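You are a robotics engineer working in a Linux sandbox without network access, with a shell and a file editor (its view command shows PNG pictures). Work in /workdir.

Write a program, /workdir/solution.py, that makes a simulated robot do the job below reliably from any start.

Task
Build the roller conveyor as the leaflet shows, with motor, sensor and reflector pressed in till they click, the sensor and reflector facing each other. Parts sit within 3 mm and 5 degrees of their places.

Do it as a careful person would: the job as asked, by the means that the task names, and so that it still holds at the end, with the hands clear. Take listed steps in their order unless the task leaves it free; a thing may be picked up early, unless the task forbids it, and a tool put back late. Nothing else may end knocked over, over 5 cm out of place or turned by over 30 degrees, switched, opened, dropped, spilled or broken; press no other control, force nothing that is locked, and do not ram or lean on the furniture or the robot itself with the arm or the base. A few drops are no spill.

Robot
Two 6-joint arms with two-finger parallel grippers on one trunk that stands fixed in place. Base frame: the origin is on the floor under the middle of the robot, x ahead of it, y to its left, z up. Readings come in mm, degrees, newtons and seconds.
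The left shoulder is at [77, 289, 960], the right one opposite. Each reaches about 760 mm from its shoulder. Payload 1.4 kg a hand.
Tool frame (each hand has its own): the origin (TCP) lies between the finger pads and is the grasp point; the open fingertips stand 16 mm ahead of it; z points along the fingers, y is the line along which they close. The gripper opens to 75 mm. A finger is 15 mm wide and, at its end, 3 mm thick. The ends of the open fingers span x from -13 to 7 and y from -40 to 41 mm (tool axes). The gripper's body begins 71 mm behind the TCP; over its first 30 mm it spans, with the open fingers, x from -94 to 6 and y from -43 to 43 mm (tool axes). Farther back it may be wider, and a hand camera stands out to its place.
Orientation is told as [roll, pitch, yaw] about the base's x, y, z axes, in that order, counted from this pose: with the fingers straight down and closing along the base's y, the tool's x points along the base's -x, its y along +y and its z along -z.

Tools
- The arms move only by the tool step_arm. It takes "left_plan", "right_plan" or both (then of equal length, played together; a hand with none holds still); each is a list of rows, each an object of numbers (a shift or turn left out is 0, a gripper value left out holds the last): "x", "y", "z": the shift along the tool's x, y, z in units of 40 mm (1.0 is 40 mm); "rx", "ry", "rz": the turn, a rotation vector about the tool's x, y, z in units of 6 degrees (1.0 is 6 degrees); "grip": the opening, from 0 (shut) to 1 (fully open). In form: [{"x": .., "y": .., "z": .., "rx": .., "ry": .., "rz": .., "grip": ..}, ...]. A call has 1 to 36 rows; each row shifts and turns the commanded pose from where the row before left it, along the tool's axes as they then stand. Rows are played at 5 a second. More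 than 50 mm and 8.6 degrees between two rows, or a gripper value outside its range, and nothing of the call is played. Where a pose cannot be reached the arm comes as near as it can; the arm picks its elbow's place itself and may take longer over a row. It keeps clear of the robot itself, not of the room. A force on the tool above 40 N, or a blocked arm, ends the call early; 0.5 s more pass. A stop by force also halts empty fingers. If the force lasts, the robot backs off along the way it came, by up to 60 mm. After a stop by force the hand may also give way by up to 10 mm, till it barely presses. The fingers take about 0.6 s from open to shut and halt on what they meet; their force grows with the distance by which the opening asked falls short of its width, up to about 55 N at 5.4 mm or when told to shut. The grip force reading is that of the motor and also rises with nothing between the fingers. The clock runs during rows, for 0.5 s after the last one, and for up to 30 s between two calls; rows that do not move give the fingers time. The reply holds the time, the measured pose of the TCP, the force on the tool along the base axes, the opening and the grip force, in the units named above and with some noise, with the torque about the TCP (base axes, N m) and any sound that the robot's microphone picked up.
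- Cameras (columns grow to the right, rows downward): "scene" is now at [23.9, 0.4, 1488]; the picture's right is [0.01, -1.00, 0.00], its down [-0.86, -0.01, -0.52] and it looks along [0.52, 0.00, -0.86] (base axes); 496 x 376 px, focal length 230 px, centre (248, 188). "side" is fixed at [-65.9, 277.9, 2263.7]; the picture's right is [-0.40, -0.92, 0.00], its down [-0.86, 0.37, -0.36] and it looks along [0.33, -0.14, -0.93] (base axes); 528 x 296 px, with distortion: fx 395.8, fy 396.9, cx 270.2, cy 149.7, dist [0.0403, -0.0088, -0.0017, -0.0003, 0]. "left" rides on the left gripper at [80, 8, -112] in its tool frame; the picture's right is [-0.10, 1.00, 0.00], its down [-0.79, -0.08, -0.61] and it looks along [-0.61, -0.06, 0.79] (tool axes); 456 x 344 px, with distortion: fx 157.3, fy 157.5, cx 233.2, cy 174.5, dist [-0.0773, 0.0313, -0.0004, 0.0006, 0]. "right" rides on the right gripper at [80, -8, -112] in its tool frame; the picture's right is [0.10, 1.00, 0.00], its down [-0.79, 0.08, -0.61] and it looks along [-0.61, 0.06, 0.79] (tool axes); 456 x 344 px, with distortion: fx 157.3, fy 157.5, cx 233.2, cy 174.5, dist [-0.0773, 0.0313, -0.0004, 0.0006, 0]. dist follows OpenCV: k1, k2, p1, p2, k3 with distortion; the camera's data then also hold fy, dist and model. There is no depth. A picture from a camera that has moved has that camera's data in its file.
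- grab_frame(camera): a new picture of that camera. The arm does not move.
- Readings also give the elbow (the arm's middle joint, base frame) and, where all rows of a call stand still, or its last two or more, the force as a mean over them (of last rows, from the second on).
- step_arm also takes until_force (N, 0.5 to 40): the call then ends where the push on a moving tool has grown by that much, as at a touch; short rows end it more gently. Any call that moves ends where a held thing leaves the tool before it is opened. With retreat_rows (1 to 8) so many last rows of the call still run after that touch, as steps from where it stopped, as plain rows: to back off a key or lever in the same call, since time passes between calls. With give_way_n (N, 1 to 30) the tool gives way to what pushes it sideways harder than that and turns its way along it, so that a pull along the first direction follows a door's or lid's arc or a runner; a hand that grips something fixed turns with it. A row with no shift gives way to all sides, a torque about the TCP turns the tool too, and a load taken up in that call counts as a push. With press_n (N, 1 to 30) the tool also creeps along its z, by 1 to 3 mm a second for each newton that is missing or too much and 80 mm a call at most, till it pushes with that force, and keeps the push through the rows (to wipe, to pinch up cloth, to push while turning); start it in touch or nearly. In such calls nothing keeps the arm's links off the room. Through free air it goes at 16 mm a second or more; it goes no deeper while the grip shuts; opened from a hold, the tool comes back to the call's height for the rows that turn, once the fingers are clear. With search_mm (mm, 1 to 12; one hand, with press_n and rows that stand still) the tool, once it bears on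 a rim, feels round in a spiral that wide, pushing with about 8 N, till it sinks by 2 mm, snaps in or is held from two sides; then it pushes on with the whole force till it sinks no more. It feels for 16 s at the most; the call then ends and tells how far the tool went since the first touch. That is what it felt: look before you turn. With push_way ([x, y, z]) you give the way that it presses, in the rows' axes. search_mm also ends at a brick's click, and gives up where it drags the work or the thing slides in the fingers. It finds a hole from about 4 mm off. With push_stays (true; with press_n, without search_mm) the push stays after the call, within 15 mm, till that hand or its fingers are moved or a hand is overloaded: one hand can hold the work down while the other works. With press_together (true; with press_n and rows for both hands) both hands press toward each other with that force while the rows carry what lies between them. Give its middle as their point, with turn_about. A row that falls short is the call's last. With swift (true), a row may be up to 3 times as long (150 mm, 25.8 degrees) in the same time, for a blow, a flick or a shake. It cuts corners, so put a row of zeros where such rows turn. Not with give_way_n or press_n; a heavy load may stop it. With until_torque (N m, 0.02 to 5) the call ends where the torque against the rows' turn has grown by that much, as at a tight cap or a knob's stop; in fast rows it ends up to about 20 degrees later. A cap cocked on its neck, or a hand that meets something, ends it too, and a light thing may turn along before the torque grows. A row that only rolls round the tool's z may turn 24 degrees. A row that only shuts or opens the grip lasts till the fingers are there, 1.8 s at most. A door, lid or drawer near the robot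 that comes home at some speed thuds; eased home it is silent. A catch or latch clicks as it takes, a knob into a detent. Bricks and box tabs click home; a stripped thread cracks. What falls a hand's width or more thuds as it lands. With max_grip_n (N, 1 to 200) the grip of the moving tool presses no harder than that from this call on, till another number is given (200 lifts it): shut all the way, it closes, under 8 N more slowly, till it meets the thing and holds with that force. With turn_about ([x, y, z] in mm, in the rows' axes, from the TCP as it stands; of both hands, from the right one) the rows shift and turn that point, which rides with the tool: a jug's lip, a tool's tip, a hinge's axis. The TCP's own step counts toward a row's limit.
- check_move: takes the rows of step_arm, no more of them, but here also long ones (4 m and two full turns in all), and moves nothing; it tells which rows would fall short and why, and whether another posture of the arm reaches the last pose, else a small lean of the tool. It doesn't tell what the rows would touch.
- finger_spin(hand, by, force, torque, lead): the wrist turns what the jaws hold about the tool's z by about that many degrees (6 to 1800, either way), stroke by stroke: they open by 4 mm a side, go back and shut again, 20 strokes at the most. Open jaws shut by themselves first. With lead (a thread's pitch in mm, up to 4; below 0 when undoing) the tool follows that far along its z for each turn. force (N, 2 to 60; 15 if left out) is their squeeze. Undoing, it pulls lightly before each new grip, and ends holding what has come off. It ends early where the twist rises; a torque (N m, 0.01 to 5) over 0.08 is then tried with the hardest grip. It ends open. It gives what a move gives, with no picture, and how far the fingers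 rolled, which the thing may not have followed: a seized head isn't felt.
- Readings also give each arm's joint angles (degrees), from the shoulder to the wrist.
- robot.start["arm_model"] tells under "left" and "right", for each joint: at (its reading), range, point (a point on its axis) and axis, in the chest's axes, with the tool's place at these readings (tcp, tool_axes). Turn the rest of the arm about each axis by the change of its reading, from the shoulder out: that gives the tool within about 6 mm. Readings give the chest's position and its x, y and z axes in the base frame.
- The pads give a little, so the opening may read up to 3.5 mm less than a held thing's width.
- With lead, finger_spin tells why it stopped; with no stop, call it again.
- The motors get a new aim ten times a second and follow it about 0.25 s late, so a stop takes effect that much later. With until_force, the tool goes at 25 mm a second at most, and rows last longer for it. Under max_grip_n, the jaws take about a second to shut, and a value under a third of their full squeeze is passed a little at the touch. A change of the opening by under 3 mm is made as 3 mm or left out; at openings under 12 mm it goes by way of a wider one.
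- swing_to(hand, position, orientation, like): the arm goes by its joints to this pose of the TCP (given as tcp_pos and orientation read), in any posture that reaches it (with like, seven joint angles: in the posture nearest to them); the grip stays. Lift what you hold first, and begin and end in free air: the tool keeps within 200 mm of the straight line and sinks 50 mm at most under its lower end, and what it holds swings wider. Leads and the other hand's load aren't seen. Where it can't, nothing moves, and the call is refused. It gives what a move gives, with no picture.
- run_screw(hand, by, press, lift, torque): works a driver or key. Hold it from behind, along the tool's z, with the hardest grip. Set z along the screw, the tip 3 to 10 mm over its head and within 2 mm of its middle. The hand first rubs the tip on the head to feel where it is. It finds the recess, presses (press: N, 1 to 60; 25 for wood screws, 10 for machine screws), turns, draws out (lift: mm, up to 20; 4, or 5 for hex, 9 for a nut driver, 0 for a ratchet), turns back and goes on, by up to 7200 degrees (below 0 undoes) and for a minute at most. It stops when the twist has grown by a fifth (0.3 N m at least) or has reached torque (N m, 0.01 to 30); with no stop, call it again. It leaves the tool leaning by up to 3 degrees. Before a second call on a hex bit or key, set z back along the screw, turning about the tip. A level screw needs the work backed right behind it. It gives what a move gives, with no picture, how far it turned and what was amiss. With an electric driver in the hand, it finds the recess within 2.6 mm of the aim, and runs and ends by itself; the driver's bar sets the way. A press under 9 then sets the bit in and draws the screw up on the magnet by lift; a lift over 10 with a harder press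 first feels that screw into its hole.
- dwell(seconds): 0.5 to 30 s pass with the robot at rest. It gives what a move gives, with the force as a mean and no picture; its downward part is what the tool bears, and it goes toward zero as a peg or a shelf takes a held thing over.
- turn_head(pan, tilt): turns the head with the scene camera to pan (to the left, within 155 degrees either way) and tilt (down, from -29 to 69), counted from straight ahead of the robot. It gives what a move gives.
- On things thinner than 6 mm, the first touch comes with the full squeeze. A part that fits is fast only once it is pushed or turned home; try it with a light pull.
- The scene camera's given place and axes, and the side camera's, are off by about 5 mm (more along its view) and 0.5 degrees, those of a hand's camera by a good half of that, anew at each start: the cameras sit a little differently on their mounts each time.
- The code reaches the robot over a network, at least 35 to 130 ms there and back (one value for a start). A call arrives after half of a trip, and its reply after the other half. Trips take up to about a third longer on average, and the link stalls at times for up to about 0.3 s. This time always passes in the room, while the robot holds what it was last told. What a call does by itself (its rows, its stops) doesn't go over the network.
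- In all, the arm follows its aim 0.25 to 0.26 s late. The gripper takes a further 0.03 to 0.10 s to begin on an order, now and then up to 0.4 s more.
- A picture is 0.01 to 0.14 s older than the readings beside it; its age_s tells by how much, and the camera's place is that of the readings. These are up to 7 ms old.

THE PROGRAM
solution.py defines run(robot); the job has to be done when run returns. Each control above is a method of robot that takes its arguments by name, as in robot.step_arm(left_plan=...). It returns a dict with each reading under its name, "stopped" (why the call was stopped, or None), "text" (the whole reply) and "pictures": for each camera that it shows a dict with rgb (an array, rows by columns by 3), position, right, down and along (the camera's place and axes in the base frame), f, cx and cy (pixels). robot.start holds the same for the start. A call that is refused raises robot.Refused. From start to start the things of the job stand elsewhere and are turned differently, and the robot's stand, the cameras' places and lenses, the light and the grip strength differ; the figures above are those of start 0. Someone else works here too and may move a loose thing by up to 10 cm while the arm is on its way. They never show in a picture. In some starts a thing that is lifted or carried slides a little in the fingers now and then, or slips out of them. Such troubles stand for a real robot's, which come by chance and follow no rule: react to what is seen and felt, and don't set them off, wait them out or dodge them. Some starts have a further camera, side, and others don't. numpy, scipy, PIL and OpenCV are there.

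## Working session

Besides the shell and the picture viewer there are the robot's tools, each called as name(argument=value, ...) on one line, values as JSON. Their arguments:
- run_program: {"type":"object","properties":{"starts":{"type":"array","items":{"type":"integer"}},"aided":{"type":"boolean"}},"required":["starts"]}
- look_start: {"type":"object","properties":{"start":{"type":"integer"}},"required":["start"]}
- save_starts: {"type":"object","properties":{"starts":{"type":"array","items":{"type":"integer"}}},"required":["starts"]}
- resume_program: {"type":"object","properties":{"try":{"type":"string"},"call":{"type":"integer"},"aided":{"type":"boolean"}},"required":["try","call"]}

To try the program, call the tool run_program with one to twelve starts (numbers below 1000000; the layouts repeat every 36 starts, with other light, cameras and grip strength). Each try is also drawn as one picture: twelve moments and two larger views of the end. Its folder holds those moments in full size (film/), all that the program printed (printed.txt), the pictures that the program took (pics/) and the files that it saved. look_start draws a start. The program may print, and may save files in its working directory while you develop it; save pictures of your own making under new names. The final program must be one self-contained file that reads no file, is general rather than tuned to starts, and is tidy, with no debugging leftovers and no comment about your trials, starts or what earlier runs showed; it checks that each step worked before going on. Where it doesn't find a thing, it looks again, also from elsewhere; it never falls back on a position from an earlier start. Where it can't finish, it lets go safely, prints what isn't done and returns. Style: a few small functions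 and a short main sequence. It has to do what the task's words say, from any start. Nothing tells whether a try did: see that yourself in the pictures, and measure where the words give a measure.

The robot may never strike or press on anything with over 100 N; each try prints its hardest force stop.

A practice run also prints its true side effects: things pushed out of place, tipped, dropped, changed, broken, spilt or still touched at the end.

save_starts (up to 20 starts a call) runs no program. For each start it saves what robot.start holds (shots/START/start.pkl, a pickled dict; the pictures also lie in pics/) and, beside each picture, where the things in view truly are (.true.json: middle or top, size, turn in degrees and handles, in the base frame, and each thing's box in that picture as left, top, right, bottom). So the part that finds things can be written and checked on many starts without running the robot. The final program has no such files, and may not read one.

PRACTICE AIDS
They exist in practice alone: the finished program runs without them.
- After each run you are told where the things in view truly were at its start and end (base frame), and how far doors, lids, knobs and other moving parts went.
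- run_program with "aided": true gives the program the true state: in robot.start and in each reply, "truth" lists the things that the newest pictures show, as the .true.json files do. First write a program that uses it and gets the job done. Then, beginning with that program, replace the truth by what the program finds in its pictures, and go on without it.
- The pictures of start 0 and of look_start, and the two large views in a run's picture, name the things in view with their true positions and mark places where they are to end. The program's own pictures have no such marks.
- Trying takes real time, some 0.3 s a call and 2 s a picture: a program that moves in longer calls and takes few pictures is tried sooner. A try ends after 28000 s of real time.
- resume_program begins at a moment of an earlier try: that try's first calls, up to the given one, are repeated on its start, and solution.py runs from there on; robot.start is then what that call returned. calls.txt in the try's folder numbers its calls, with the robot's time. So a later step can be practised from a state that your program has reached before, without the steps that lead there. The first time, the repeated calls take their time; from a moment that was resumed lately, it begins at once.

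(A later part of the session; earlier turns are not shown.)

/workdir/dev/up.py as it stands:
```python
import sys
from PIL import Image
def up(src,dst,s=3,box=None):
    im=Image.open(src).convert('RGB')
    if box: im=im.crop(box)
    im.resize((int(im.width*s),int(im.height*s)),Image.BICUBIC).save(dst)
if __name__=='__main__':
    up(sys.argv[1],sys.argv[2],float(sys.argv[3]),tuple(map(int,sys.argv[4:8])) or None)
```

```bash
cd /workdir; cat > dev/lay.py <<'E'
import json,glob,os,pickle
def truth(s):
    T={}
    for c in ['scene','side','left','right']:
        f=f'/workdir/shots/{s}/pics/000_{c}.true.json'
        if os.path.exists(f):
            for t in json.load(open(f))['things']:
                T[(t['name'],tuple(t['centre']))]=t
    return [T[k] for k in sorted(T)]
if __name__=='__main__':
    import numpy as np
    from collections import defaultdict
    R=defaultdict(list)
    for s in range(40):
        T=truth(s); d=pickle.load(open(f'/workdir/shots/{s}/start.pkl','rb'))
        b=[t for t in T if t['name']=='conveyor bed'][0]
        m=[t for t in T if t['name']=='gear motor'][0]
        print(s,len(T),list(d['pictures']),'bed',b['centre'],b['yaw'],'motor',m['centre'],m['yaw'],m['tilt'],m['size'],'head',d['head pan, tilt'], d['pictures']['scene']['f'],d['pictures']['left']['f'],d['pictures']['left']['rgb'].shape,d['pictures']['scene']['rgb'].shape,d['chest position'])
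        for t in T: R[t['name']].append(t['centre']+[t['tilt']])
    for k,v in R.items():
        v=np.array(v); print(k,v.min(0),v.max(0),sorted(set(map(tuple,v[:,2:].tolist()))))
E
python3 dev/lay.py; python3 -c "import cv2,scipy,numpy;print(cv2.__version__,scipy.__version__,numpy.__version__)"; python3 -c "import matplotlib"; python3 -c "import torch"; python3 -c "import mujoco"; python3 -c "import numba"; which gcc g++ cc
```

```text
0 16 ['scene', 'right', 'left', 'side'] bed [445.0, -1.0, 752.0] -85.0 motor [641.0, -377.0, 754.0] -37.0 90 [28.0, 56.0, 34.0] head [0.4, 58.8] 230.1 157.3 (344, 456, 3) (376, 496, 3) [0.0, 0.1, 960.2]
1 16 ['scene', 'right', 'left', 'side'] bed [348.0, 99.0, 752.0] 172.0 motor [545.0, -232.0, 754.0] 54.0 90 [28.0, 56.0, 34.0] head [2.7, 64.5] 257.2 157.3 (344, 456, 3) (376, 496, 3) [-0.1, -0.0, 960.1]
2 16 ['scene', 'right', 'left', 'side'] bed [425.0, 52.0, 752.0] -99.0 motor [517.0, -178.0, 754.0] 115.0 90 [28.0, 56.0, 34.0] head [0.4, 54.3] 234.4 157.3 (344, 456, 3) (376, 496, 3) [-0.0, 0.2, 960.0]
3 16 ['scene', 'right', 'left', 'side'] bed [438.0, 58.0, 752.0] -89.0 motor [282.0, -24.0, 754.0] -11.0 90 [28.0, 56.0, 34.0] head [1.8, 61.3] 217.4 157.3 (344, 456, 3) (376, 496, 3) [0.1, -0.0, 960.1]
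4 16 ['scene', 'right', 'left', 'side'] bed [512.0, 184.0, 752.0] -95.0 motor [573.0, -26.0, 754.0] 61.0 90 [28.0, 56.0, 34.0] head [2.0, 53.0] 185.5 157.3 (344, 456, 3) (376, 496, 3) [0.1, -0.0, 960.1]
5 16 ['scene', 'right', 'left', 'side'] bed [372.0, 32.0, 752.0] 168.0 motor [648.0, -335.0, 754.0] -173.0 90 [28.0, 56.0, 34.0] head [2.0, 68.8] 193.2 157.3 (344, 456, 3) (376, 496, 3) [-0.0, 0.0, 960.2]
6 16 ['scene', 'right', 'left', 'side'] bed [377.0, 101.0, 752.0] -92.0 motor [389.0, -116.0, 754.0] -56.0 90 [28.0, 56.0, 34.0] head [14.1, 63.6] 219.6 157.3 (344, 456, 3) (376, 496, 3) [-0.0, -0.1, 960.0]
7 15 ['scene', 'right', 'left', 'side'] bed [468.0, 194.0, 752.0] -2.0 motor [351.0, 20.0, 754.0] 142.0 90 [28.0, 56.0, 34.0] head [2.6, 59.7] 188.3 157.3 (344, 456, 3) (376, 496, 3) [0.2, -0.0, 960.0]
8 16 ['scene', 'right', 'left', 'side'] bed [431.0, 117.0, 752.0] 92.0 motor [270.0, -223.0, 754.0] 127.0 90 [28.0, 56.0, 34.0] head [5.4, 62.9] 207.3 157.3 (344, 456, 3) (376, 496, 3) [0.0, -0.1, 959.9]
9 16 ['scene', 'right', 'left', 'side'] bed [405.0, 108.0, 752.0] -82.0 motor [629.0, -187.0, 754.0] -68.0 90 [28.0, 56.0, 34.0] head [14.3, 66.7] 223.7 157.3 (344, 456, 3) (376, 496, 3) [-0.0, -0.0, 960.2]
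10 16 ['scene', 'right', 'left', 'side'] bed [403.0, 130.0, 752.0] -9.0 motor [566.0, -234.0, 754.0] -72.0 90 [28.0, 56.0, 34.0] head [5.0, 60.1] 214.2 157.3 (344, 456, 3) (376, 496, 3) [-0.1, 0.1, 960.1]
11 16 ['scene', 'right', 'left', 'side'] bed [432.0, 131.0, 752.0] -175.0 motor [239.0, -211.0, 754.0] -76.0 90 [28.0, 56.0, 34.0] head [3.3, 59.6] 246.2 157.3 (344, 456, 3) (376, 496, 3) [0.0, 0.0, 960.0]
12 16 ['scene', 'right', 'left', 'side'] bed [489.0, 67.0, 752.0] -85.0 motor [669.0, -264.0, 754.0] -179.0 90 [28.0, 56.0, 34.0] head [-4.5, 59.8] 196.9 157.3 (344, 456, 3) (376, 496, 3) [0.2, -0.2, 960.0]
13 16 ['scene', 'right', 'left', 'side'] bed [274.0, 180.0, 752.0] -93.0 motor [480.0, 130.0, 754.0] -53.0 90 [28.0, 56.0, 34.0] head [18.7, 65.1] 213.5 157.3 (344, 456, 3) (376, 496, 3) [0.0, -0.1, 959.9]
14 16 ['scene', 'right', 'left', 'side'] bed [515.0, 98.0, 752.0] -92.0 motor [726.0, -323.0, 754.0] -48.0 90 [28.0, 56.0, 34.0] head [-3.8, 59.5] 257.8 157.3 (344, 456, 3) (376, 496, 3) [-0.0, 0.1, 960.1]
15 16 ['scene', 'right', 'left', 'side'] bed [494.0, -32.0, 752.0] 98.0 motor [517.0, -579.0, 754.0] 36.0 90 [28.0, 56.0, 34.0] head [-6.8, 60.9] 252.2 157.3 (344, 456, 3) (376, 496, 3) [-0.1, -0.0, 959.9]
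16 16 ['scene', 'right', 'left', 'side'] bed [385.0, 33.0, 752.0] 178.0 motor [356.0, -142.0, 754.0] -157.0 90 [28.0, 56.0, 34.0] head [-2.5, 62.8] 225.4 157.3 (344, 456, 3) (376, 496, 3) [0.1, -0.1, 959.8]
17 16 ['scene', 'right', 'left', 'side'] bed [454.0, 113.0, 752.0] -167.0 motor [585.0, -107.0, 754.0] -81.0 90 [28.0, 56.0, 34.0] head [-3.2, 68.8] 199.5 157.3 (344, 456, 3) (376, 496, 3) [-0.1, 0.1, 960.0]
18 16 ['scene', 'right', 'left', 'side'] bed [446.0, 79.0, 752.0] -89.0 motor [444.0, -130.0, 754.0] 95.0 90 [28.0, 56.0, 34.0] head [2.5, 61.3] 228.4 157.3 (344, 456, 3) (376, 496, 3) [-0.0, -0.0, 960.0]
19 16 ['scene', 'right', 'left', 'side'] bed [458.0, 191.0, 752.0] -95.0 motor [602.0, -95.0, 754.0] 178.0 90 [28.0, 56.0, 34.0] head [12.6, 60.0] 199.4 157.3 (344, 456, 3) (376, 496, 3) [0.0, -0.0, 960.0]
20 16 ['scene', 'right', 'left', 'side'] bed [394.0, 43.0, 752.0] -96.0 motor [482.0, -312.0, 754.0] 170.0 90 [28.0, 56.0, 34.0] head [1.0, 59.8] 184.7 157.3 (344, 456, 3) (376, 496, 3) [-0.0, 0.0, 960.1]
21 15 ['scene', 'right', 'left', 'side'] bed [459.0, 127.0, 752.0] -169.0 motor [669.0, -208.0, 754.0] -155.0 90 [28.0, 56.0, 34.0] head [4.4, 58.9] 244.7 157.3 (344, 456, 3) (376, 496, 3) [0.0, 0.0, 959.9]
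22 16 ['scene', 'right', 'left', 'side'] bed [424.0, 65.0, 752.0] -86.0 motor [259.0, 145.0, 754.0] -66.0 90 [28.0, 56.0, 34.0] head [7.8, 54.5] 200.0 157.3 (344, 456, 3) (376, 496, 3) [0.0, -0.0, 960.1]
23 16 ['scene', 'right', 'left', 'side'] bed [512.0, 57.0, 752.0] -95.0 motor [627.0, -216.0, 754.0] 34.0 90 [28.0, 56.0, 34.0] head [3.1, 59.9] 238.2 157.3 (344, 456, 3) (376, 496, 3) [0.1, -0.1, 960.0]
24 16 ['scene', 'right', 'left', 'side'] bed [517.0, 199.0, 752.0] -86.0 motor [591.0, 16.0, 757.0] -84.0 0 [28.0, 56.0, 34.0] head [14.7, 58.9] 246.1 157.3 (344, 456, 3) (376, 496, 3) [-0.1, -0.1, 960.0]
25 16 ['scene', 'right', 'left', 'side'] bed [457.0, 45.0, 752.0] -12.0 motor [661.0, -289.0, 754.0] 37.0 90 [28.0, 56.0, 34.0] head [2.7, 55.2] 226.6 157.3 (344, 456, 3) (376, 496, 3) [0.1, -0.0, 959.9]
26 16 ['scene', 'right', 'left', 'side'] bed [341.0, 115.0, 752.0] 151.0 motor [222.0, -107.0, 754.0] -155.0 90 [28.0, 56.0, 34.0] head [7.4, 68.8] 245.3 157.3 (344, 456, 3) (376, 496, 3) [-0.0, -0.1, 959.9]
27 15 ['scene', 'right', 'left', 'side'] bed [520.0, 163.0, 752.0] -91.0 motor [626.0, -110.0, 754.0] 111.0 90 [28.0, 56.0, 34.0] head [10.7, 63.5] 257.1 157.3 (344, 456, 3) (376, 496, 3) [0.0, 0.0, 959.8]
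28 16 ['scene', 'right', 'left', 'side'] bed [490.0, 15.0, 752.0] 177.0 motor [534.0, 184.0, 754.0] -124.0 90 [28.0, 56.0, 34.0] head [3.9, 57.7] 191.8 157.3 (344, 456, 3) (376, 496, 3) [-0.1, -0.0, 960.1]
29 16 ['scene', 'right', 'left', 'side'] bed [418.0, 132.0, 752.0] -85.0 motor [235.0, -165.0, 754.0] -73.0 90 [28.0, 56.0, 34.0] head [6.3, 61.6] 236.6 157.3 (344, 456, 3) (376, 496, 3) [0.1, 0.0, 960.0]
30 16 ['scene', 'right', 'left', 'side'] bed [369.0, 29.0, 752.0] -92.0 motor [204.0, -66.0, 754.0] -29.0 90 [28.0, 56.0, 34.0] head [2.0, 63.1] 215.6 157.3 (344, 456, 3) (376, 496, 3) [-0.1, -0.0, 959.8]
31 16 ['scene', 'right', 'left', 'side'] bed [443.0, -8.0, 752.0] 157.0 motor [503.0, -456.0, 754.0] 2.0 90 [28.0, 56.0, 34.0] head [-2.4, 59.7] 231.8 157.3 (344, 456, 3) (376, 496, 3) [0.1, -0.0, 960.1]
32 16 ['scene', 'right', 'left', 'side'] bed [431.0, 158.0, 752.0] -86.0 motor [250.0, 88.0, 754.0] -74.0 90 [28.0, 56.0, 34.0] head [10.0, 60.9] 213.9 157.3 (344, 456, 3) (376, 496, 3) [-0.1, 0.0, 960.1]
33 16 ['scene', 'right', 'left', 'side'] bed [406.0, 57.0, 752.0] 155.0 motor [476.0, -135.0, 754.0] 22.0 90 [28.0, 56.0, 34.0] head [0.0, 64.7] 186.0 157.3 (344, 456, 3) (376, 496, 3) [0.0, -0.0, 960.0]
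34 16 ['scene', 'right', 'left', 'side'] bed [389.0, -1.0, 752.0] 159.0 motor [552.0, -180.0, 757.0] -89.0 0 [28.0, 56.0, 34.0] head [-1.4, 60.4] 185.6 157.3 (344, 456, 3) (376, 496, 3) [-0.1, -0.2, 960.0]
35 16 ['scene', 'right', 'left', 'side'] bed [485.0, -55.0, 752.0] -92.0 motor [563.0, -230.0, 757.0] -90.0 0 [28.0, 56.0, 34.0] head [-4.4, 59.5] 237.5 157.3 (344, 456, 3) (376, 496, 3) [-0.0, -0.1, 960.0]
36 16 ['scene', 'right', 'left', 'side'] bed [445.0, -1.0, 752.0] -85.0 motor [641.0, -377.0, 754.0] -37.0 90 [28.0, 56.0, 34.0] head [2.7, 60.4] 197.5 157.3 (344, 456, 3) (376, 496, 3) [0.2, 0.0, 960.0]
37 16 ['scene', 'right', 'left', 'side'] bed [348.0, 99.0, 752.0] 172.0 motor [545.0, -232.0, 754.0] 54.0 90 [28.0, 56.0, 34.0] head [1.3, 64.7] 218.7 157.3 (344, 456, 3) (376, 496, 3) [0.1, -0.0, 960.0]
38 16 ['scene', 'right', 'left', 'side'] bed [425.0, 52.0, 752.0] -99.0 motor [517.0, -178.0, 754.0] 115.0 90 [28.0, 56.0, 34.0] head [-2.1, 63.7] 199.4 157.3 (344, 456, 3) (376, 496, 3) [0.0, -0.1, 960.0]
39 16 ['scene', 'right', 'left', 'side'] bed [438.0, 58.0, 752.0] -89.0 motor [282.0, -24.0, 754.0] -11.0 90 [28.0, 56.0, 34.0] head [1.1, 57.8] 247.2 157.3 (344, 456, 3) (376, 496, 3) [-0.1, 0.1, 959.9]
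conveyor bed [274. -55. 752.   0.] [520. 199. 752.   0.] [(752.0, 0.0)]
drive roller [ 204. -507.  751.    0.] [702.  46. 759.   6.] [(751.0, 0.0), (759.0, 6.0)]
end stop [ 385. -475.  770.    0.] [ 655. -180.  770.    0.] [(770.0, 0.0)]
gear motor [ 204. -579.  754.    0.] [726. 184. 757.  90.] [(754.0, 90.0), (757.0, 0.0)]
guide rail [192.  58. 748.   0.] [568. 535. 748.   0.] [(748.0, 0.0)]
light sensor [ 423. -292.  800.    0.] [596. -18. 800.   0.] [(800.0, 0.0)]
post stand [ 416. -325.  749.    0.] [600. -50. 749.   0.] [(749.0, 0.0)]
reflector [ 409. -357.  800.    0.] [604. -81. 800.   0.] [(800.0, 0.0)]
roller cradle [ 300. -379.  746.    0.] [485. -92. 746.   0.] [(746.0, 0.0)]
side frame [342. 239. 775.   0.] [725. 588. 775.   0.] [(775.0, 0.0)]
steel roller [ 191. -518.  751.    0.] [719. 275. 759.   6.] [(751.0, 0.0), (759.0, 6.0)]
conveyor leaflet [670. -43. 873.   0.] [718. 151. 873.   0.] [(873.0, 0.0)]
4.12.0 1.16.1 2.3.5Traceback (most recent call last):
  File "<string>", line 1, in <module>
    import matplotlib
ModuleNotFoundError: No module named 'matplotlib'
Traceback (most recent call last):
  File "<string>", line 1, in <module>
    import torch
ModuleNotFoundError: No module named 'torch'
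Traceback (most recent call last):
  File "<string>", line 1, in <module>
    import numba
ModuleNotFoundError: No module named 'numba'
which: no gcc in (/usr/local/sbin:/usr/local/bin:/usr/sbin:/usr/bin:/sbin:/bin)
which: no g++ in (/usr/local/sbin:/usr/local/bin:/usr/sbin:/usr/bin:/sbin:/bin)
which: no cc in (/usr/local/sbin:/usr/local/bin:/usr/sbin:/usr/bin:/sbin:/bin)
```

```bash
cd /workdir; cat > solution.py <<'E'
import numpy as np, time, os, sys, pickle
from scipy.spatial.transform import Rotation as Rot
R0=np.diag([-1.,1,-1])
def R_of(o): return Rot.from_euler('xyz',o,degrees=True).as_matrix()@R0
def o_of(R): return Rot.from_matrix(R@R0.T).as_euler('xyz',degrees=True)
def run(robot):
    print(os.getcwd(), os.listdir('.'), os.path.exists('/workdir/dev/up.py'))
    print([a for a in dir(robot) if not a.startswith('_')])
    print(robot.start.get('truth'))
    def show(r,h='left'):
        print(r['time_s'],r[h+'_tcp_pos'],r[h+'_orientation'],r[h+'_force'],r[h+'_joint angles'],r['stopped'],list(r.get('pictures',{})),round(time.time()-t0,1))
    t0=time.time()
    r=robot.step_arm(left_plan=[{'z':-1}]); show(r); print(r['text'])
    r=robot.step_arm(left_plan=[{'z':0}]); show(r)
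    r=robot.step_arm(left_plan=[{'z':0}]); show(r)
    r=robot.step_arm(left_plan=[{'z':1}]); show(r)
    r=robot.step_arm(left_plan=[{'z':0}]); show(r)
    for p,o in [([480,40,960],[0,-35,0]),([540,100,930],[0,-30,0]),([590,120,920],[0,-20,0]),([590,30,920],[0,-20,0]),([590,-70,920],[0,-20,0]),([590,-70,830],[0,-20,0]),([590,30,830],[0,-20,0]),([590,120,830],[0,-20,0])]:
        try:
            r=robot.swing_to(hand='left',position=p,orientation=o); show(r)
            r=robot.grab_frame(camera='left'); print(r['text']); 
        except robot.Refused as e: print('refused',e)
    r=robot.swing_to(hand='left',position=[300,500,1000],orientation=[0,0,0]); show(r); print(r['text'])
    r=robot.turn_head(pan=0,tilt=45); show(r)
    r=robot.grab_frame(camera='scene')
    r=robot.check_move(left_plan=[{'x':-10}]); print(r)
E
```

```text
(no output)
```

run_program(starts=[0], aided=true)

```text
start 0: the program ran to its end; ended at 11 s after 20 calls; force stops 0; side effects: none; picture: runs/004_start0/film.png
truly, at the start (base frame, mm): conveyor bed middle [445.0, -1.0, 752.0], turned -85.0 degrees; side frame middle [452.0, 310.0, 775.0], turned -82.0 degrees; guide rail middle [287.0, 340.0, 748.0], turned 55.0 degrees; side frame middle [644.0, 374.0, 775.0], turned 116.0 degrees; guide rail middle [385.0, 346.0, 748.0], turned -90.0 degrees; drive roller middle [475.0, -486.0, 751.0], turned 98.0 degrees; steel roller middle [258.0, -290.0, 751.0], turned -180.0 degrees; steel roller middle [286.0, -128.0, 751.0], turned 167.0 degrees; steel roller middle [373.0, -249.0, 759.0], turned -90.0 degrees; steel roller middle [571.0, -265.0, 751.0], turned 166.0 degrees; end stop middle [385.0, -441.0, 770.0], turned -96.0 degrees; gear motor middle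 [641.0, -377.0, 754.0], turned -37.0 degrees; light sensor middle [493.0, -261.0, 800.0], turned -83.0 degrees; reflector middle [500.0, -325.0, 800.0], turned -83.0 degrees; roller cradle middle [373.0, -292.0, 746.0], turned -90.0 degrees; post stand middle [496.0, -293.0, 749.0], turned -83.0 degrees
truly, at the end (base frame, mm): conveyor bed middle [445.0, -1.0, 752.0], turned -85.0 degrees; side frame middle [452.0, 310.0, 775.0], turned -82.0 degrees; guide rail middle [287.0, 340.0, 748.0], turned 55.0 degrees; side frame middle [644.0, 374.0, 775.0], turned 116.0 degrees; guide rail middle [385.0, 346.0, 748.0], turned -90.0 degrees; drive roller middle [475.0, -486.0, 751.0], turned 98.0 degrees; steel roller middle [258.0, -290.0, 751.0], turned -180.0 degrees; steel roller middle [286.0, -128.0, 751.0], turned 167.0 degrees; steel roller middle [373.0, -249.0, 759.0], turned -90.0 degrees; steel roller middle [571.0, -265.0, 751.0], turned 166.0 degrees; end stop middle [385.0, -441.0, 770.0], turned -96.0 degrees; gear motor middle [641.0, -377.0, 754.0], turned -37.0 degrees; light sensor middle [493.0, -261.0, 800.0], turned -83.0 degrees; reflector middle [500.0, -325.0, 800.0], turned -83.0 degrees; roller cradle middle [373.0, -292.0, 746.0], turned -90.0 degrees; post stand middle [496.0, -293.0, 749.0], turned -83.0 degrees
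pose from here)', 'left hand would fall short': 'row 1 (row 1: joint 4 at its end (1 is at the shoulder); short by 338.0 mm and 0.0 degrees; no clear posture reaches the last pose from here)', 'truth': [{'name': 'conveyor bed', 'centre': [445.0, -1.0, 752.0], 'size': [280.0, 210.0, 24.0], 'yaw': -85.0, 'tilt': 0, 'foot_top_z': [740.0, 764.0]}, {'name': 'side frame', 'centre': [452.0, 310.0, 775.0], 'size': [240.0, 29.0, 70.0], 'yaw': -82.0, 'tilt': 0, 'foot_top_z': [740.0, 810.0]}, {'name': 'guide rail', 'centre': [287.0, 340.0, 748.0], 'size': [190.0, 14.0, 16.0], 'yaw': 55.0, 'tilt': 0, 'foot_top_z': [740.0, 756.0]}, {'name': 'side frame', 'centre': [644.0, 374.0, 775.0], 'size': [240.0, 29.0, 70.0], 'yaw': 116.0, 'tilt': 0, 'foot_top_z': [740.0, 810.0]}, {'name': 'guide rail', 'centre': [385.0, 346.0, 748.0], 'size': [190.0, 14.0, 16.0], 'yaw': -90.0, 'tilt': 0, 'foot_top_z': [740.0, 756.0]}, {'name': 'drive roller', 'centre': [475.0, -486.0, 751.0], 'size': [22.0, 104.0, 22.0], 'yaw': 98.0, 'tilt': 0, 'foot_top_z': [740.0, 762.0]}, {'name': 'steel roller', 'centre': [258.0, -290.0, 751.0], 'size': [22.0, 104.0, 22.0], 'yaw': -180.0, 'tilt': 0, 'foot_top_z': [740.0, 762.0]}, {'name': 'steel roller', 'centre': [286.0, -128.0, 751.0], 'size': [22.0, 104.0, 22.0], 'yaw': 167.0, 'tilt': 0, 'foot_top_z': [740.0, 762.0]}, {'name': 'steel roller', 'centre': [373.0, -249.0, 759.0], 'size': [22.0, 104.0, 22.0], 'yaw': -90.0, 'tilt': 6, 'foot_top_z': [747.0, 771.0]}, {'name': 'steel roller', 'centre': [571.0, -265.0, 751.0], 'size': [22.0, 104.0, 22.0], 'yaw': 166.0, 'tilt': 0, 'foot_top_z': [740.0, 762.0]}, {'name': 'end stop', 'centre': [385.0, -441.0, 770.0], 'size': [14.0, 112.0, 60.0], 'yaw': -96.0, 'tilt': 0, 'foot_top_z': [740.0, 800.0]}, {'name': 'gear motor', 'centre':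 [641.0, -377.0, 754.0], 'size': [28.0, 56.0, 34.0], 'yaw': -37.0, 'tilt': 90, 'foot_top_z': [740.0, 768.0]}, {'name': 'light sensor', 'centre': [493.0, -261.0, 800.0], 'size': [24.0, 28.0, 104.0], 'yaw': -83.0, 'tilt': 0, 'foot_top_z': [748.0, 852.0]}, {'name': 'reflector', 'centre': [500.0, -325.0, 800.0], 'size': [28.0, 24.0, 104.0], 'yaw': -83.0, 'tilt': 0, 'foot_top_z': [748.0, 852.0]}, {'name': 'roller cradle', 'centre': [373.0, -292.0, 746.0], 'size': [230.0, 70.0, 12.0], 'yaw': -90.0, 'tilt': 0, 'foot_top_z': [740.0, 752.0]}, {'name': 'post stand', 'centre': [496.0, -293.0, 749.0], 'size': [120.0, 50.0, 18.0], 'yaw': -83.0, 'tilt': 0, 'foot_top_z': [740.0, 758.0]}], 'pictures': {}}
```

```bash
cd /workdir/runs/004_start0; ls . pics film; cut -c1-400 printed.txt | head -120; cat calls.txt | cut -c1-200
```

```text
.:
calls.txt
film
film.png
pics
printed.txt
solution.py

film:
00_0s.png
01_0s.png
02_5s.png
03_5s.png
04_5s.png
05_11s.png
06_11s.png
07_11s.png
08_11s.png
09_11s.png
10_11s.png
11_11s.png

pics:
000_left.json
000_left.png
000_right.json
000_right.png
000_scene.json
000_scene.png
000_side.json
000_side.png
008_left.json
008_left.png
010_left.json
010_left.png
017_left.json
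017_left.png
021_scene.json
021_scene.png
/workdir/runs/004_start0 ['.link', 'solution.py', 'printed.txt', 'pics'] True
['Refused', 'start']
[{'name': 'conveyor bed', 'centre': [445.0, -1.0, 752.0], 'size': [280.0, 210.0, 24.0], 'yaw': -85.0, 'tilt': 0, 'foot_top_z': [740.0, 764.0]}, {'name': 'side frame', 'centre': [452.0, 310.0, 775.0], 'size': [240.0, 29.0, 70.0], 'yaw': -82.0, 'tilt': 0, 'foot_top_z': [740.0, 810.0]}, {'name': 'guide rail', 'centre': [287.0, 340.0, 748.0], 'size': [190.0, 14.0, 16.0], 'yaw': 55.0, 'tilt': 0, 'foot_
1.3 [312.7, 108.7, 1022.3] [-1.1, -0.4, -0.6] [-4.0, 2.0, -2.6] [32.5, 18.2, 0.0, 73.6, 87.3, 89.2, 32.0] None [] 0.9
time_s: 1.3
left_tcp_pos: [312.7, 108.7, 1022.3]
left_orientation: [-1.1, -0.4, -0.6]
left_force: [-4.0, 2.0, -2.6]
left_torque: [-0.06, -0.06, 0.01]
left_grip_width: 75.0
left_gripper_force: 0.1
left_joint angles: [32.5, 18.2, 0.0, 73.6, 87.3, 89.2, 32.0]
left_elbow: [146.0, 244.9, 1210.9]
right_tcp_pos: [287.5, -562.1, 957.0]
right_orientation: [-0.9, -0.1, -0.5]
right_force: [1.0, 0.5, 0.4]
right_torque: [0.01, 0.01, -0.02]
right_grip_width: 75.0
right_gripper_force: 0.0
right_joint angles: [-43.8, 22.9, 0.0, 82.2, 74.2, 90.6, -43.2]
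right_elbow: [149.0, -385.1, 1202.9]
left joints allow a turn about the tool's z of: [0.0, -80.0]
chest position: [0.0, 0.1, 960.2]
chest axes: [[1.0, 0.0, 0.0], [0.0, 1.0, 0.0], [0.0, 0.0, 1.0]]
head pan, tilt: [0.4, 58.8]
2.1 [312.4, 108.7, 1022.4] [-1.1, -0.3, -0.6] [-4.1, 2.2, -3.0] [32.5, 18.2, 0.0, 73.6, 87.4, 89.2, 32.0] None [] 1.5
2.9 [312.4, 108.7, 1022.4] [-1.1, -0.3, -0.6] [-4.0, 2.1, -2.9] [32.5, 18.2, 0.0, 73.6, 87.4, 89.2, 32.0] None [] 2.1
3.6 [307.7, 109.8, 989.5] [0.0, 1.5, -0.7] [1.8, -0.2, 0.7] [32.8, 18.1, 0.0, 81.6, 81.6, 89.2, 32.1] None [] 2.6
4.4 [314.1, 105.7, 987.7] [-0.9, -0.1, -0.8] [1.8, -1.1, 1.8] [32.8, 18.1, 0.0, 81.8, 79.6, 89.2, 32.1] None [] 3.1
5.4 [457.6, 46.5, 949.9] [0.1, -29.0, -0.6] [-4.0, 2.8, -2.9] [35.5, 30.5, 0.0, 74.0, 51.1, 106.2, 31.4] None [] 3.8
taken
6.4 [542.3, 107.7, 932.4] [0.4, -31.5, 2.8] [-6.1, 5.9, -3.3] [24.4, 39.5, 0.0, 64.5, 47.6, 104.1, 23.6] None [] 5.1
taken
refused it found no way there; nothing moved
refused it found no way there; nothing moved
refused it found no way there; nothing moved
refused it found no way there; nothing moved
refused it found no way there; nothing moved
8.0 [594.4, 122.2, 828.2] [0.4, -21.0, 1.1] [-7.0, 3.0, -1.3] [19.2, 71.2, 0.0, 27.1, 61.9, 97.6, 19.1] None [] 7.0
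taken
9.4 [304.7, 505.2, 1001.8] [2.4, -0.6, 3.1] [1.3, 1.3, 1.5] [-34.9, 17.1, 0.0, 79.8, 81.3, 91.8, -31.8] None [] 8.6
time_s: 9.4
left_tcp_pos: [304.7, 505.2, 1001.8]
left_orientation: [2.4, -0.6, 3.1]
left_force: [1.3, 1.3, 1.5]
left_torque: [0.09, 0.01, 0.02]
left_grip_width: 75.0
left_gripper_force: 0.1
left_joint angles: [-34.9, 17.1, 0.0, 79.8, 81.3, 91.8, -31.8]
left_elbow: [140.0, 355.9, 1212.2]
right_tcp_pos: [287.6, -562.0, 957.0]
right_orientation: [-0.9, -0.1, -0.5]
right_force: [-1.0, 0.1, 1.2]
right_torque: [-0.03, 0.01, 0.01]
right_grip_width: 75.0
right_gripper_force: 0.0
right_joint angles: [-43.8, 22.9, 0.0, 82.2, 74.2, 90.6, -43.2]
right_elbow: [149.0, -385.1, 1202.9]
chest position: [0.0, 0.1, 960.2]
chest axes: [[1.0, 0.0002, 0.0], [-0.0002, 1.0, 0.0], [0.0, 0.0, 1.0]]
head pan, tilt: [0.4, 58.8]
10.7 [303.1, 503.5, 1000.4] [1.2, -0.4, 0.6] [2.3, 1.5, 1.7] [-35.0, 17.1, 0.0, 80.3, 81.7, 90.8, -34.4] None [] 9.4
{'stopped': None, 'text': 'left hand would fall short: row 1 (row 1: joint 4 at its end (1 is at the shoulder); short by 338.0 mm and 0.0 degrees; no clear posture reaches the last pose from here)', 'left hand would fall short': 'row 1 (row 1: joint 4 at its end (1 is at the shoulder); short by 338.0 mm and 0.0 degrees; no clear posture reaches the last pose from here)', 'truth': [{'name': 'convey
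1 1.3 s step_arm
2 2.1 s step_arm
3 2.9 s step_arm
4 3.6 s step_arm
5 4.4 s step_arm
6 5.4 s swing_to
7 5.4 s grab_frame
8 6.4 s swing_to
9 6.4 s grab_frame
10 8.0 s swing_to
11 8.0 s grab_frame
12 9.4 s swing_to
13 10.7 s turn_head
14 10.7 s grab_frame
15 10.8 s check_move
```

View /workdir/runs/004_start0/film.png

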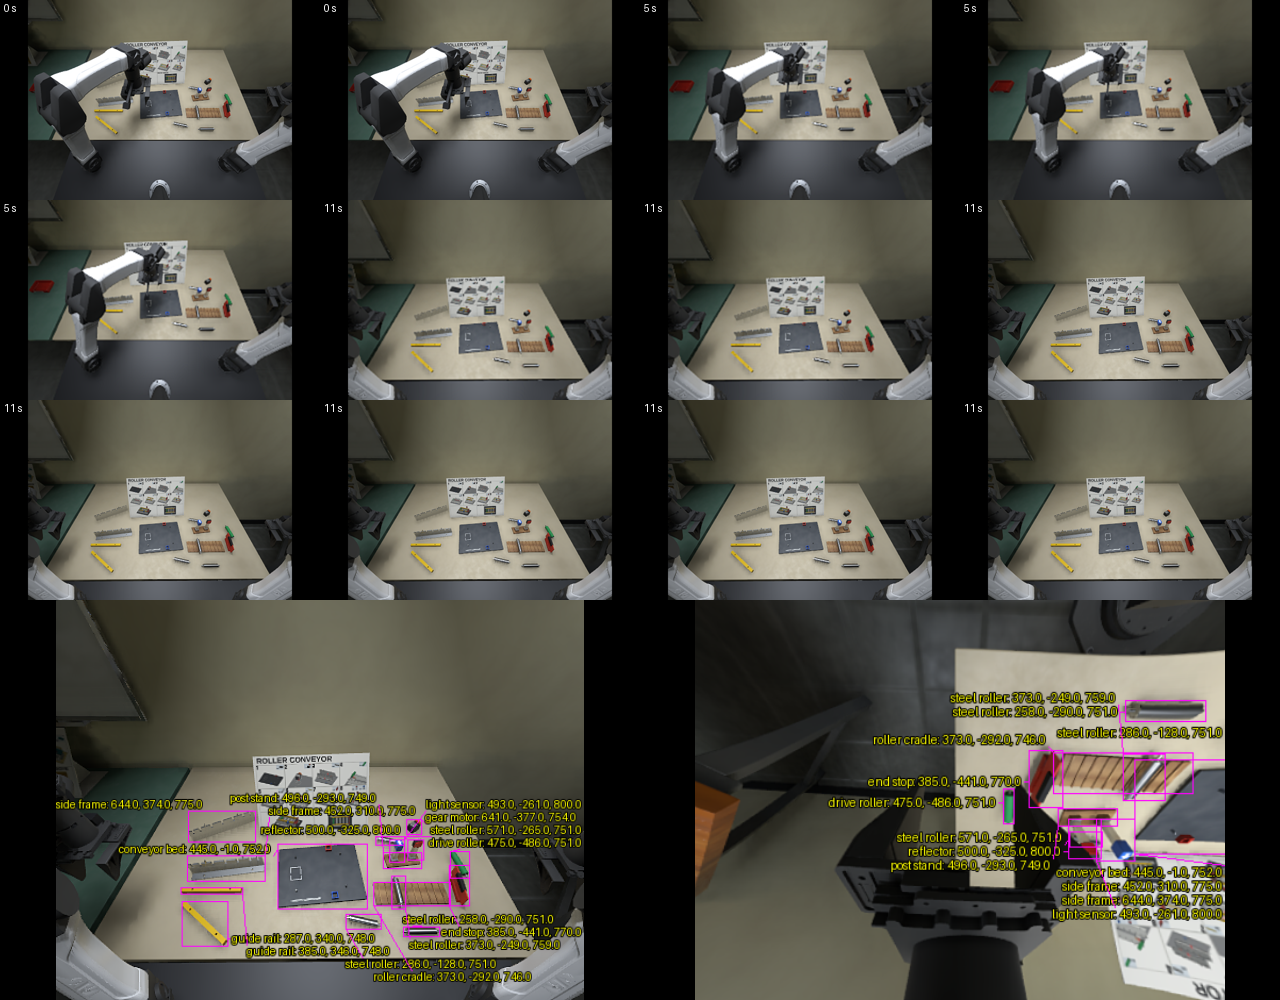

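```bash
cd /workdir; python3 - <<'E'
from PIL import Image
d='runs/004_start0/pics/'
ims=[Image.open(d+f'{n}_left.png').rotate(180).resize((912,688),Image.BICUBIC) for n in ['008','010','017']]
ims.append(Image.open(d+'021_scene.png').crop((190,130,330,236)).resize((912,688),Image.BICUBIC))
o=Image.new('RGB',(1824,1376))
for i,m in enumerate(ims): o.paste(m,(i%2*912,i//2*688))
o.save('view/a.png')
E
```

```text
(no output)
```

View /workdir/view/a.png

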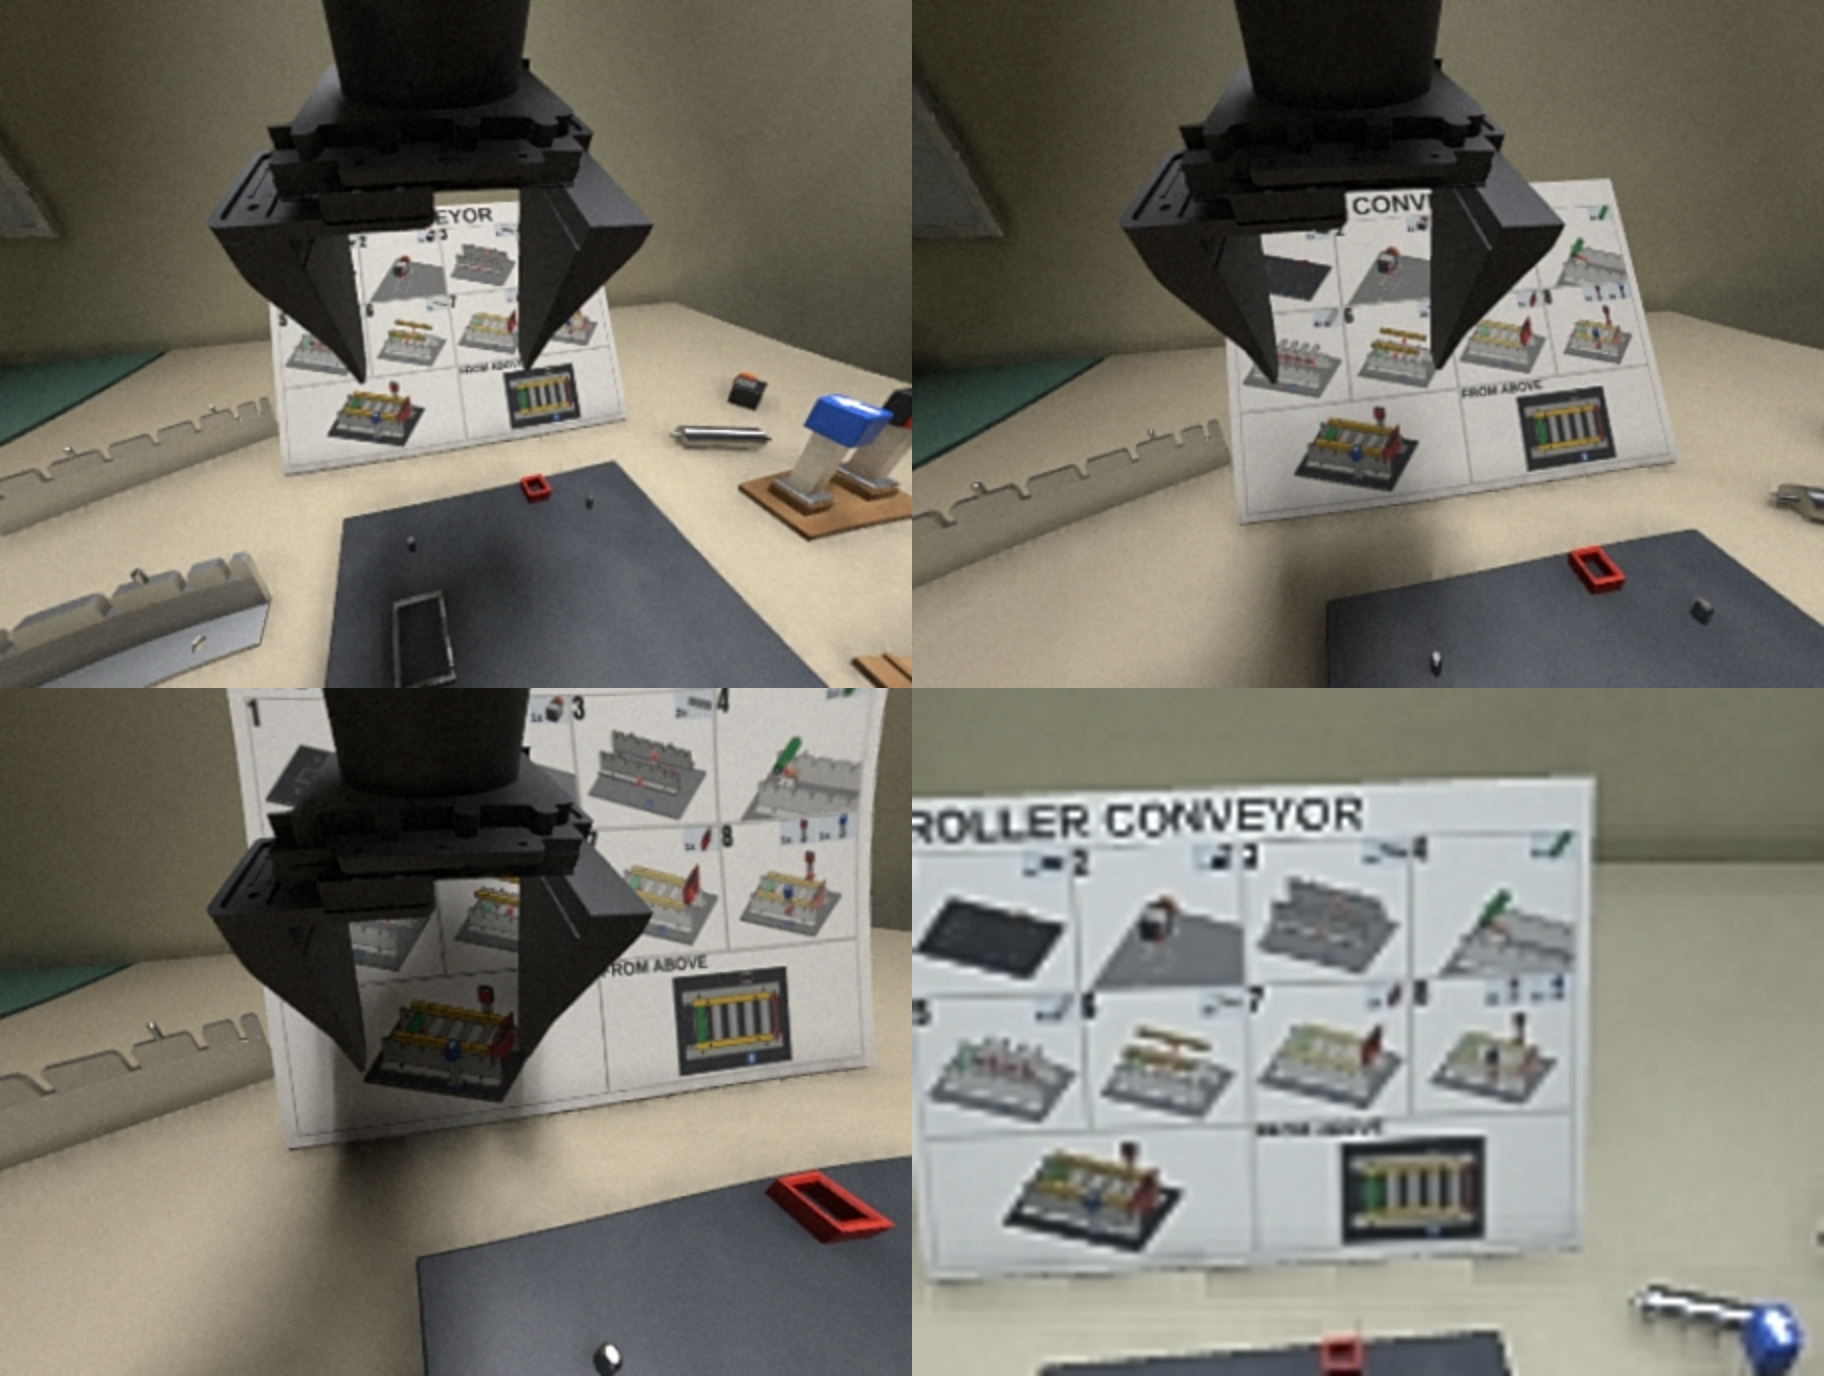

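```bash
cd /workdir; cat > dev/kin.py <<'E'
import numpy as np
from scipy.spatial.transform import Rotation as Rot
R0=np.diag([-1.,1,-1])
def R_of(o): return Rot.from_euler('xyz',o,degrees=True).as_matrix()@R0
def o_of(R): return Rot.from_matrix(R@R0.T).as_euler('xyz',degrees=True)
def pose(R,p):
    T=np.eye(4); T[:3,:3]=R; T[:3,3]=p; return T
def rodr(v):
    import cv2
    return cv2.Rodrigues(np.asarray(v,float))[0]
J=[0,1,3,4,5,6]
class Kin:
    def __init__(s,start,hand):
        m=start['arm_model'][hand]; c=np.array(start['chest position'])
        s.q0=np.array(m['at'])[J]; s.lim=np.array(m['range'])[J]
        s.pt=np.array(m['point'])[J]+c; s.ax=np.array(m['axis'])[J]; s.ax/=np.linalg.norm(s.ax,axis=1)[:,None]
        u,_,v=np.linalg.svd(np.array(m['tool_axes']).T)
        s.T0=pose(u@v,np.array(m['tcp'])+c)
    def fk(s,q,full=False):
        T=np.eye(4); P=[];A=[]
        for i in range(6):
            P.append(T[:3,:3]@s.pt[i]+T[:3,3]); A.append(T[:3,:3]@s.ax[i])
            R=rodr(s.ax[i]*np.radians(q[i]-s.q0[i])); T=T@pose(R,s.pt[i]-R@s.pt[i])
        T=T@s.T0
        return (T,np.array(P),np.array(A)) if full else T
    def ik(s,G,q,n=40):
        q=np.array(q,float)
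        for _ in range(n):
            T,P,A=s.fk(q,True)
            e=np.r_[G[:3,3]-T[:3,3],200*Rot.from_matrix(G[:3,:3]@T[:3,:3].T).as_rotvec()]
            if np.linalg.norm(e)<.05: return q,0
            Jm=np.r_[np.cross(A,T[:3,3]-P).T,200*A.T]
            d=np.degrees(np.linalg.solve(Jm.T@Jm+25*np.eye(6),Jm.T@e))
            q=np.clip(q+d*min(1,25/np.abs(d).max()),s.lim[:,0],s.lim[:,1])
        return q,np.linalg.norm(e)
E
python3 - <<'E'
import sys; sys.path.insert(0,'dev')
from kin import *
import pickle
np.set_printoptions(precision=2,suppress=True)
for st in [0,5,13]:
  d=pickle.load(open(f'shots/{st}/start.pkl','rb'))
  for h in ['left','right']:
    k=Kin(d,h)
    T,P,A=k.fk([0,0,90,90,90,0],True)
    print(h,T[:3,3],o_of(T[:3,:3])); 
    if st==0: print(P,A)
d=pickle.load(open(f'shots/0/start.pkl','rb'));k=Kin(d,'left')
for q in [[35.5, 30.5, 74.0, 51.1, 106.2, 31.4],[19.2, 71.2, 27.1, 61.9, 97.6, 19.1],[-34.9, 17.1, 79.8, 81.3, 91.8, -31.8]]:
    T=k.fk(q);print(T[:3,3],o_of(T[:3,:3]))
# reach: max radius for pitch and height, camera toward the robot
for z in [750,800,850,900,950,1000]:
    out=[]
    for p in [10,0,-10,-20,-30,-45,-60,-75]:
        ok=[r for r in range(100,800,10) if k.ik(pose(R_of([0,p,0]),[60+r,300,z]),[0,30,70,70,90,0])[1]<1]
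        out.append((p,ok[0],ok[-1]) if ok else (p,))
    print(z,out)
E
```

```text
left [ 280.99  300.09 1043.88] [0.   0.   0.01]
[[  60.    300.1   919.3 ]
 [  79.97  300.09  960.2 ]
 [  80.05  300.05 1224.2 ]
 [ 324.97  300.08 1284.22]
 [ 364.53  300.17 1210.23]
 [ 325.01  300.14 1174.92]] [[ 0.  0. -1.]
 [-0.  1.  0.]
 [-0.  1.  0.]
 [-0.  1.  0.]
 [ 1.  0. -0.]
 [ 0.  0.  1.]]
right [ 281.06 -299.93 1043.94] [ 0.   -0.01 -0.  ]
[[  60.   -299.9   919.3 ]
 [  80.02 -299.83  960.2 ]
 [  79.96 -299.86 1224.22]
 [ 325.   -299.9  1284.22]
 [ 364.49 -299.92 1210.27]
 [ 324.98 -299.91 1174.91]] [[ 0.  0.  1.]
 [-0.  1.  0.]
 [-0.  1.  0.]
 [-0.  1.  0.]
 [-1. -0. -0.]
 [ 0.  0. -1.]]
left [ 280.94  300.02 1043.93] [ 0.01  0.01 -0.  ]
right [ 280.98 -300.   1043.92] [ 0.01 -0.    0.01]
left [ 281.    299.94 1043.58] [0. 0. 0.]
right [ 280.98 -300.14 1043.65] [ 0.  0. -0.]
[457.8   46.32 950.22] [  0.11 -29.01  -0.6 ]
[594.62 122.11 828.61] [  0.41 -21.15   1.16]
[ 304.7   505.44 1002.08] [ 2.48 -0.58  3.12]
750 [(10, 100, 450), (0, 100, 490), (-10, 100, 530), (-20, 140, 570), (-30, 190, 610), (-45, 250, 670), (-60, 330, 720), (-75, 470, 740)]
800 [(10, 100, 440), (0, 100, 480), (-10, 100, 520), (-20, 100, 570), (-30, 150, 610), (-45, 240, 670), (-60, 300, 720), (-75, 420, 750)]
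850 [(10, 100, 420), (0, 100, 470), (-10, 100, 510), (-20, 100, 560), (-30, 100, 600), (-45, 140, 660), (-60, 280, 720), (-75, 340, 750)]
900 [(10, 100, 390), (0, 100, 450), (-10, 100, 500), (-20, 100, 540), (-30, 100, 590), (-45, 110, 650), (-60, 180, 710), (-75, 320, 750)]
950 [(10, 100, 340), (0, 100, 410), (-10, 100, 470), (-20, 100, 520), (-30, 100, 570), (-45, 100, 640), (-60, 160, 700), (-75, 220, 740)]
1000 [(10, 150, 230), (0, 100, 350), (-10, 100, 430), (-20, 100, 490), (-30, 100, 540), (-45, 100, 610), (-60, 110, 680), (-75, 190, 730)]
```

```bash
cd /workdir; python3 - <<'E'
import sys; sys.path.insert(0,'dev')
from lay import truth
for s in range(40):
    for t in truth(s):
        if 'leaflet' in t['name']: print(s,t)
from PIL import Image
o=Image.new('RGB',(496*4,300*3))
for i in range(12):
    o.paste(Image.open(f'shots/{i+2}/pics/000_scene.png').crop((0,0,496,300)),(i%4*496,i//4*300))
o.save('view/a.png')
E
```

```text
9 {'name': 'conveyor leaflet', 'centre': [683.0, 101.0, 873.0], 'size': [420.0, 193.0, 265.0], 'yaw': -84.0, 'tilt': 0, 'foot_top_z': [740.0, 1005.0], 'box': [312, 199, 526, 326]}
13 {'name': 'conveyor leaflet', 'centre': [670.0, 151.0, 873.0], 'size': [420.0, 193.0, 265.0], 'yaw': -92.0, 'tilt': 0, 'foot_top_z': [740.0, 1005.0], 'box': [323, 206, 556, 358]}
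22 {'name': 'conveyor leaflet', 'centre': [707.0, 122.0, 873.0], 'size': [420.0, 193.0, 265.0], 'yaw': -80.0, 'tilt': 0, 'foot_top_z': [740.0, 1005.0], 'box': [322, 223, 521, 358]}
29 {'name': 'conveyor leaflet', 'centre': [699.0, 74.0, 873.0], 'size': [420.0, 193.0, 265.0], 'yaw': -84.0, 'tilt': 0, 'foot_top_z': [740.0, 1005.0], 'box': [325, 207, 684, 419]}
39 {'name': 'conveyor leaflet', 'centre': [718.0, -43.0, 873.0], 'size': [420.0, 193.0, 265.0], 'yaw': -79.0, 'tilt': 0, 'foot_top_z': [740.0, 1005.0], 'box': [285, 227, 437, 339]}
```

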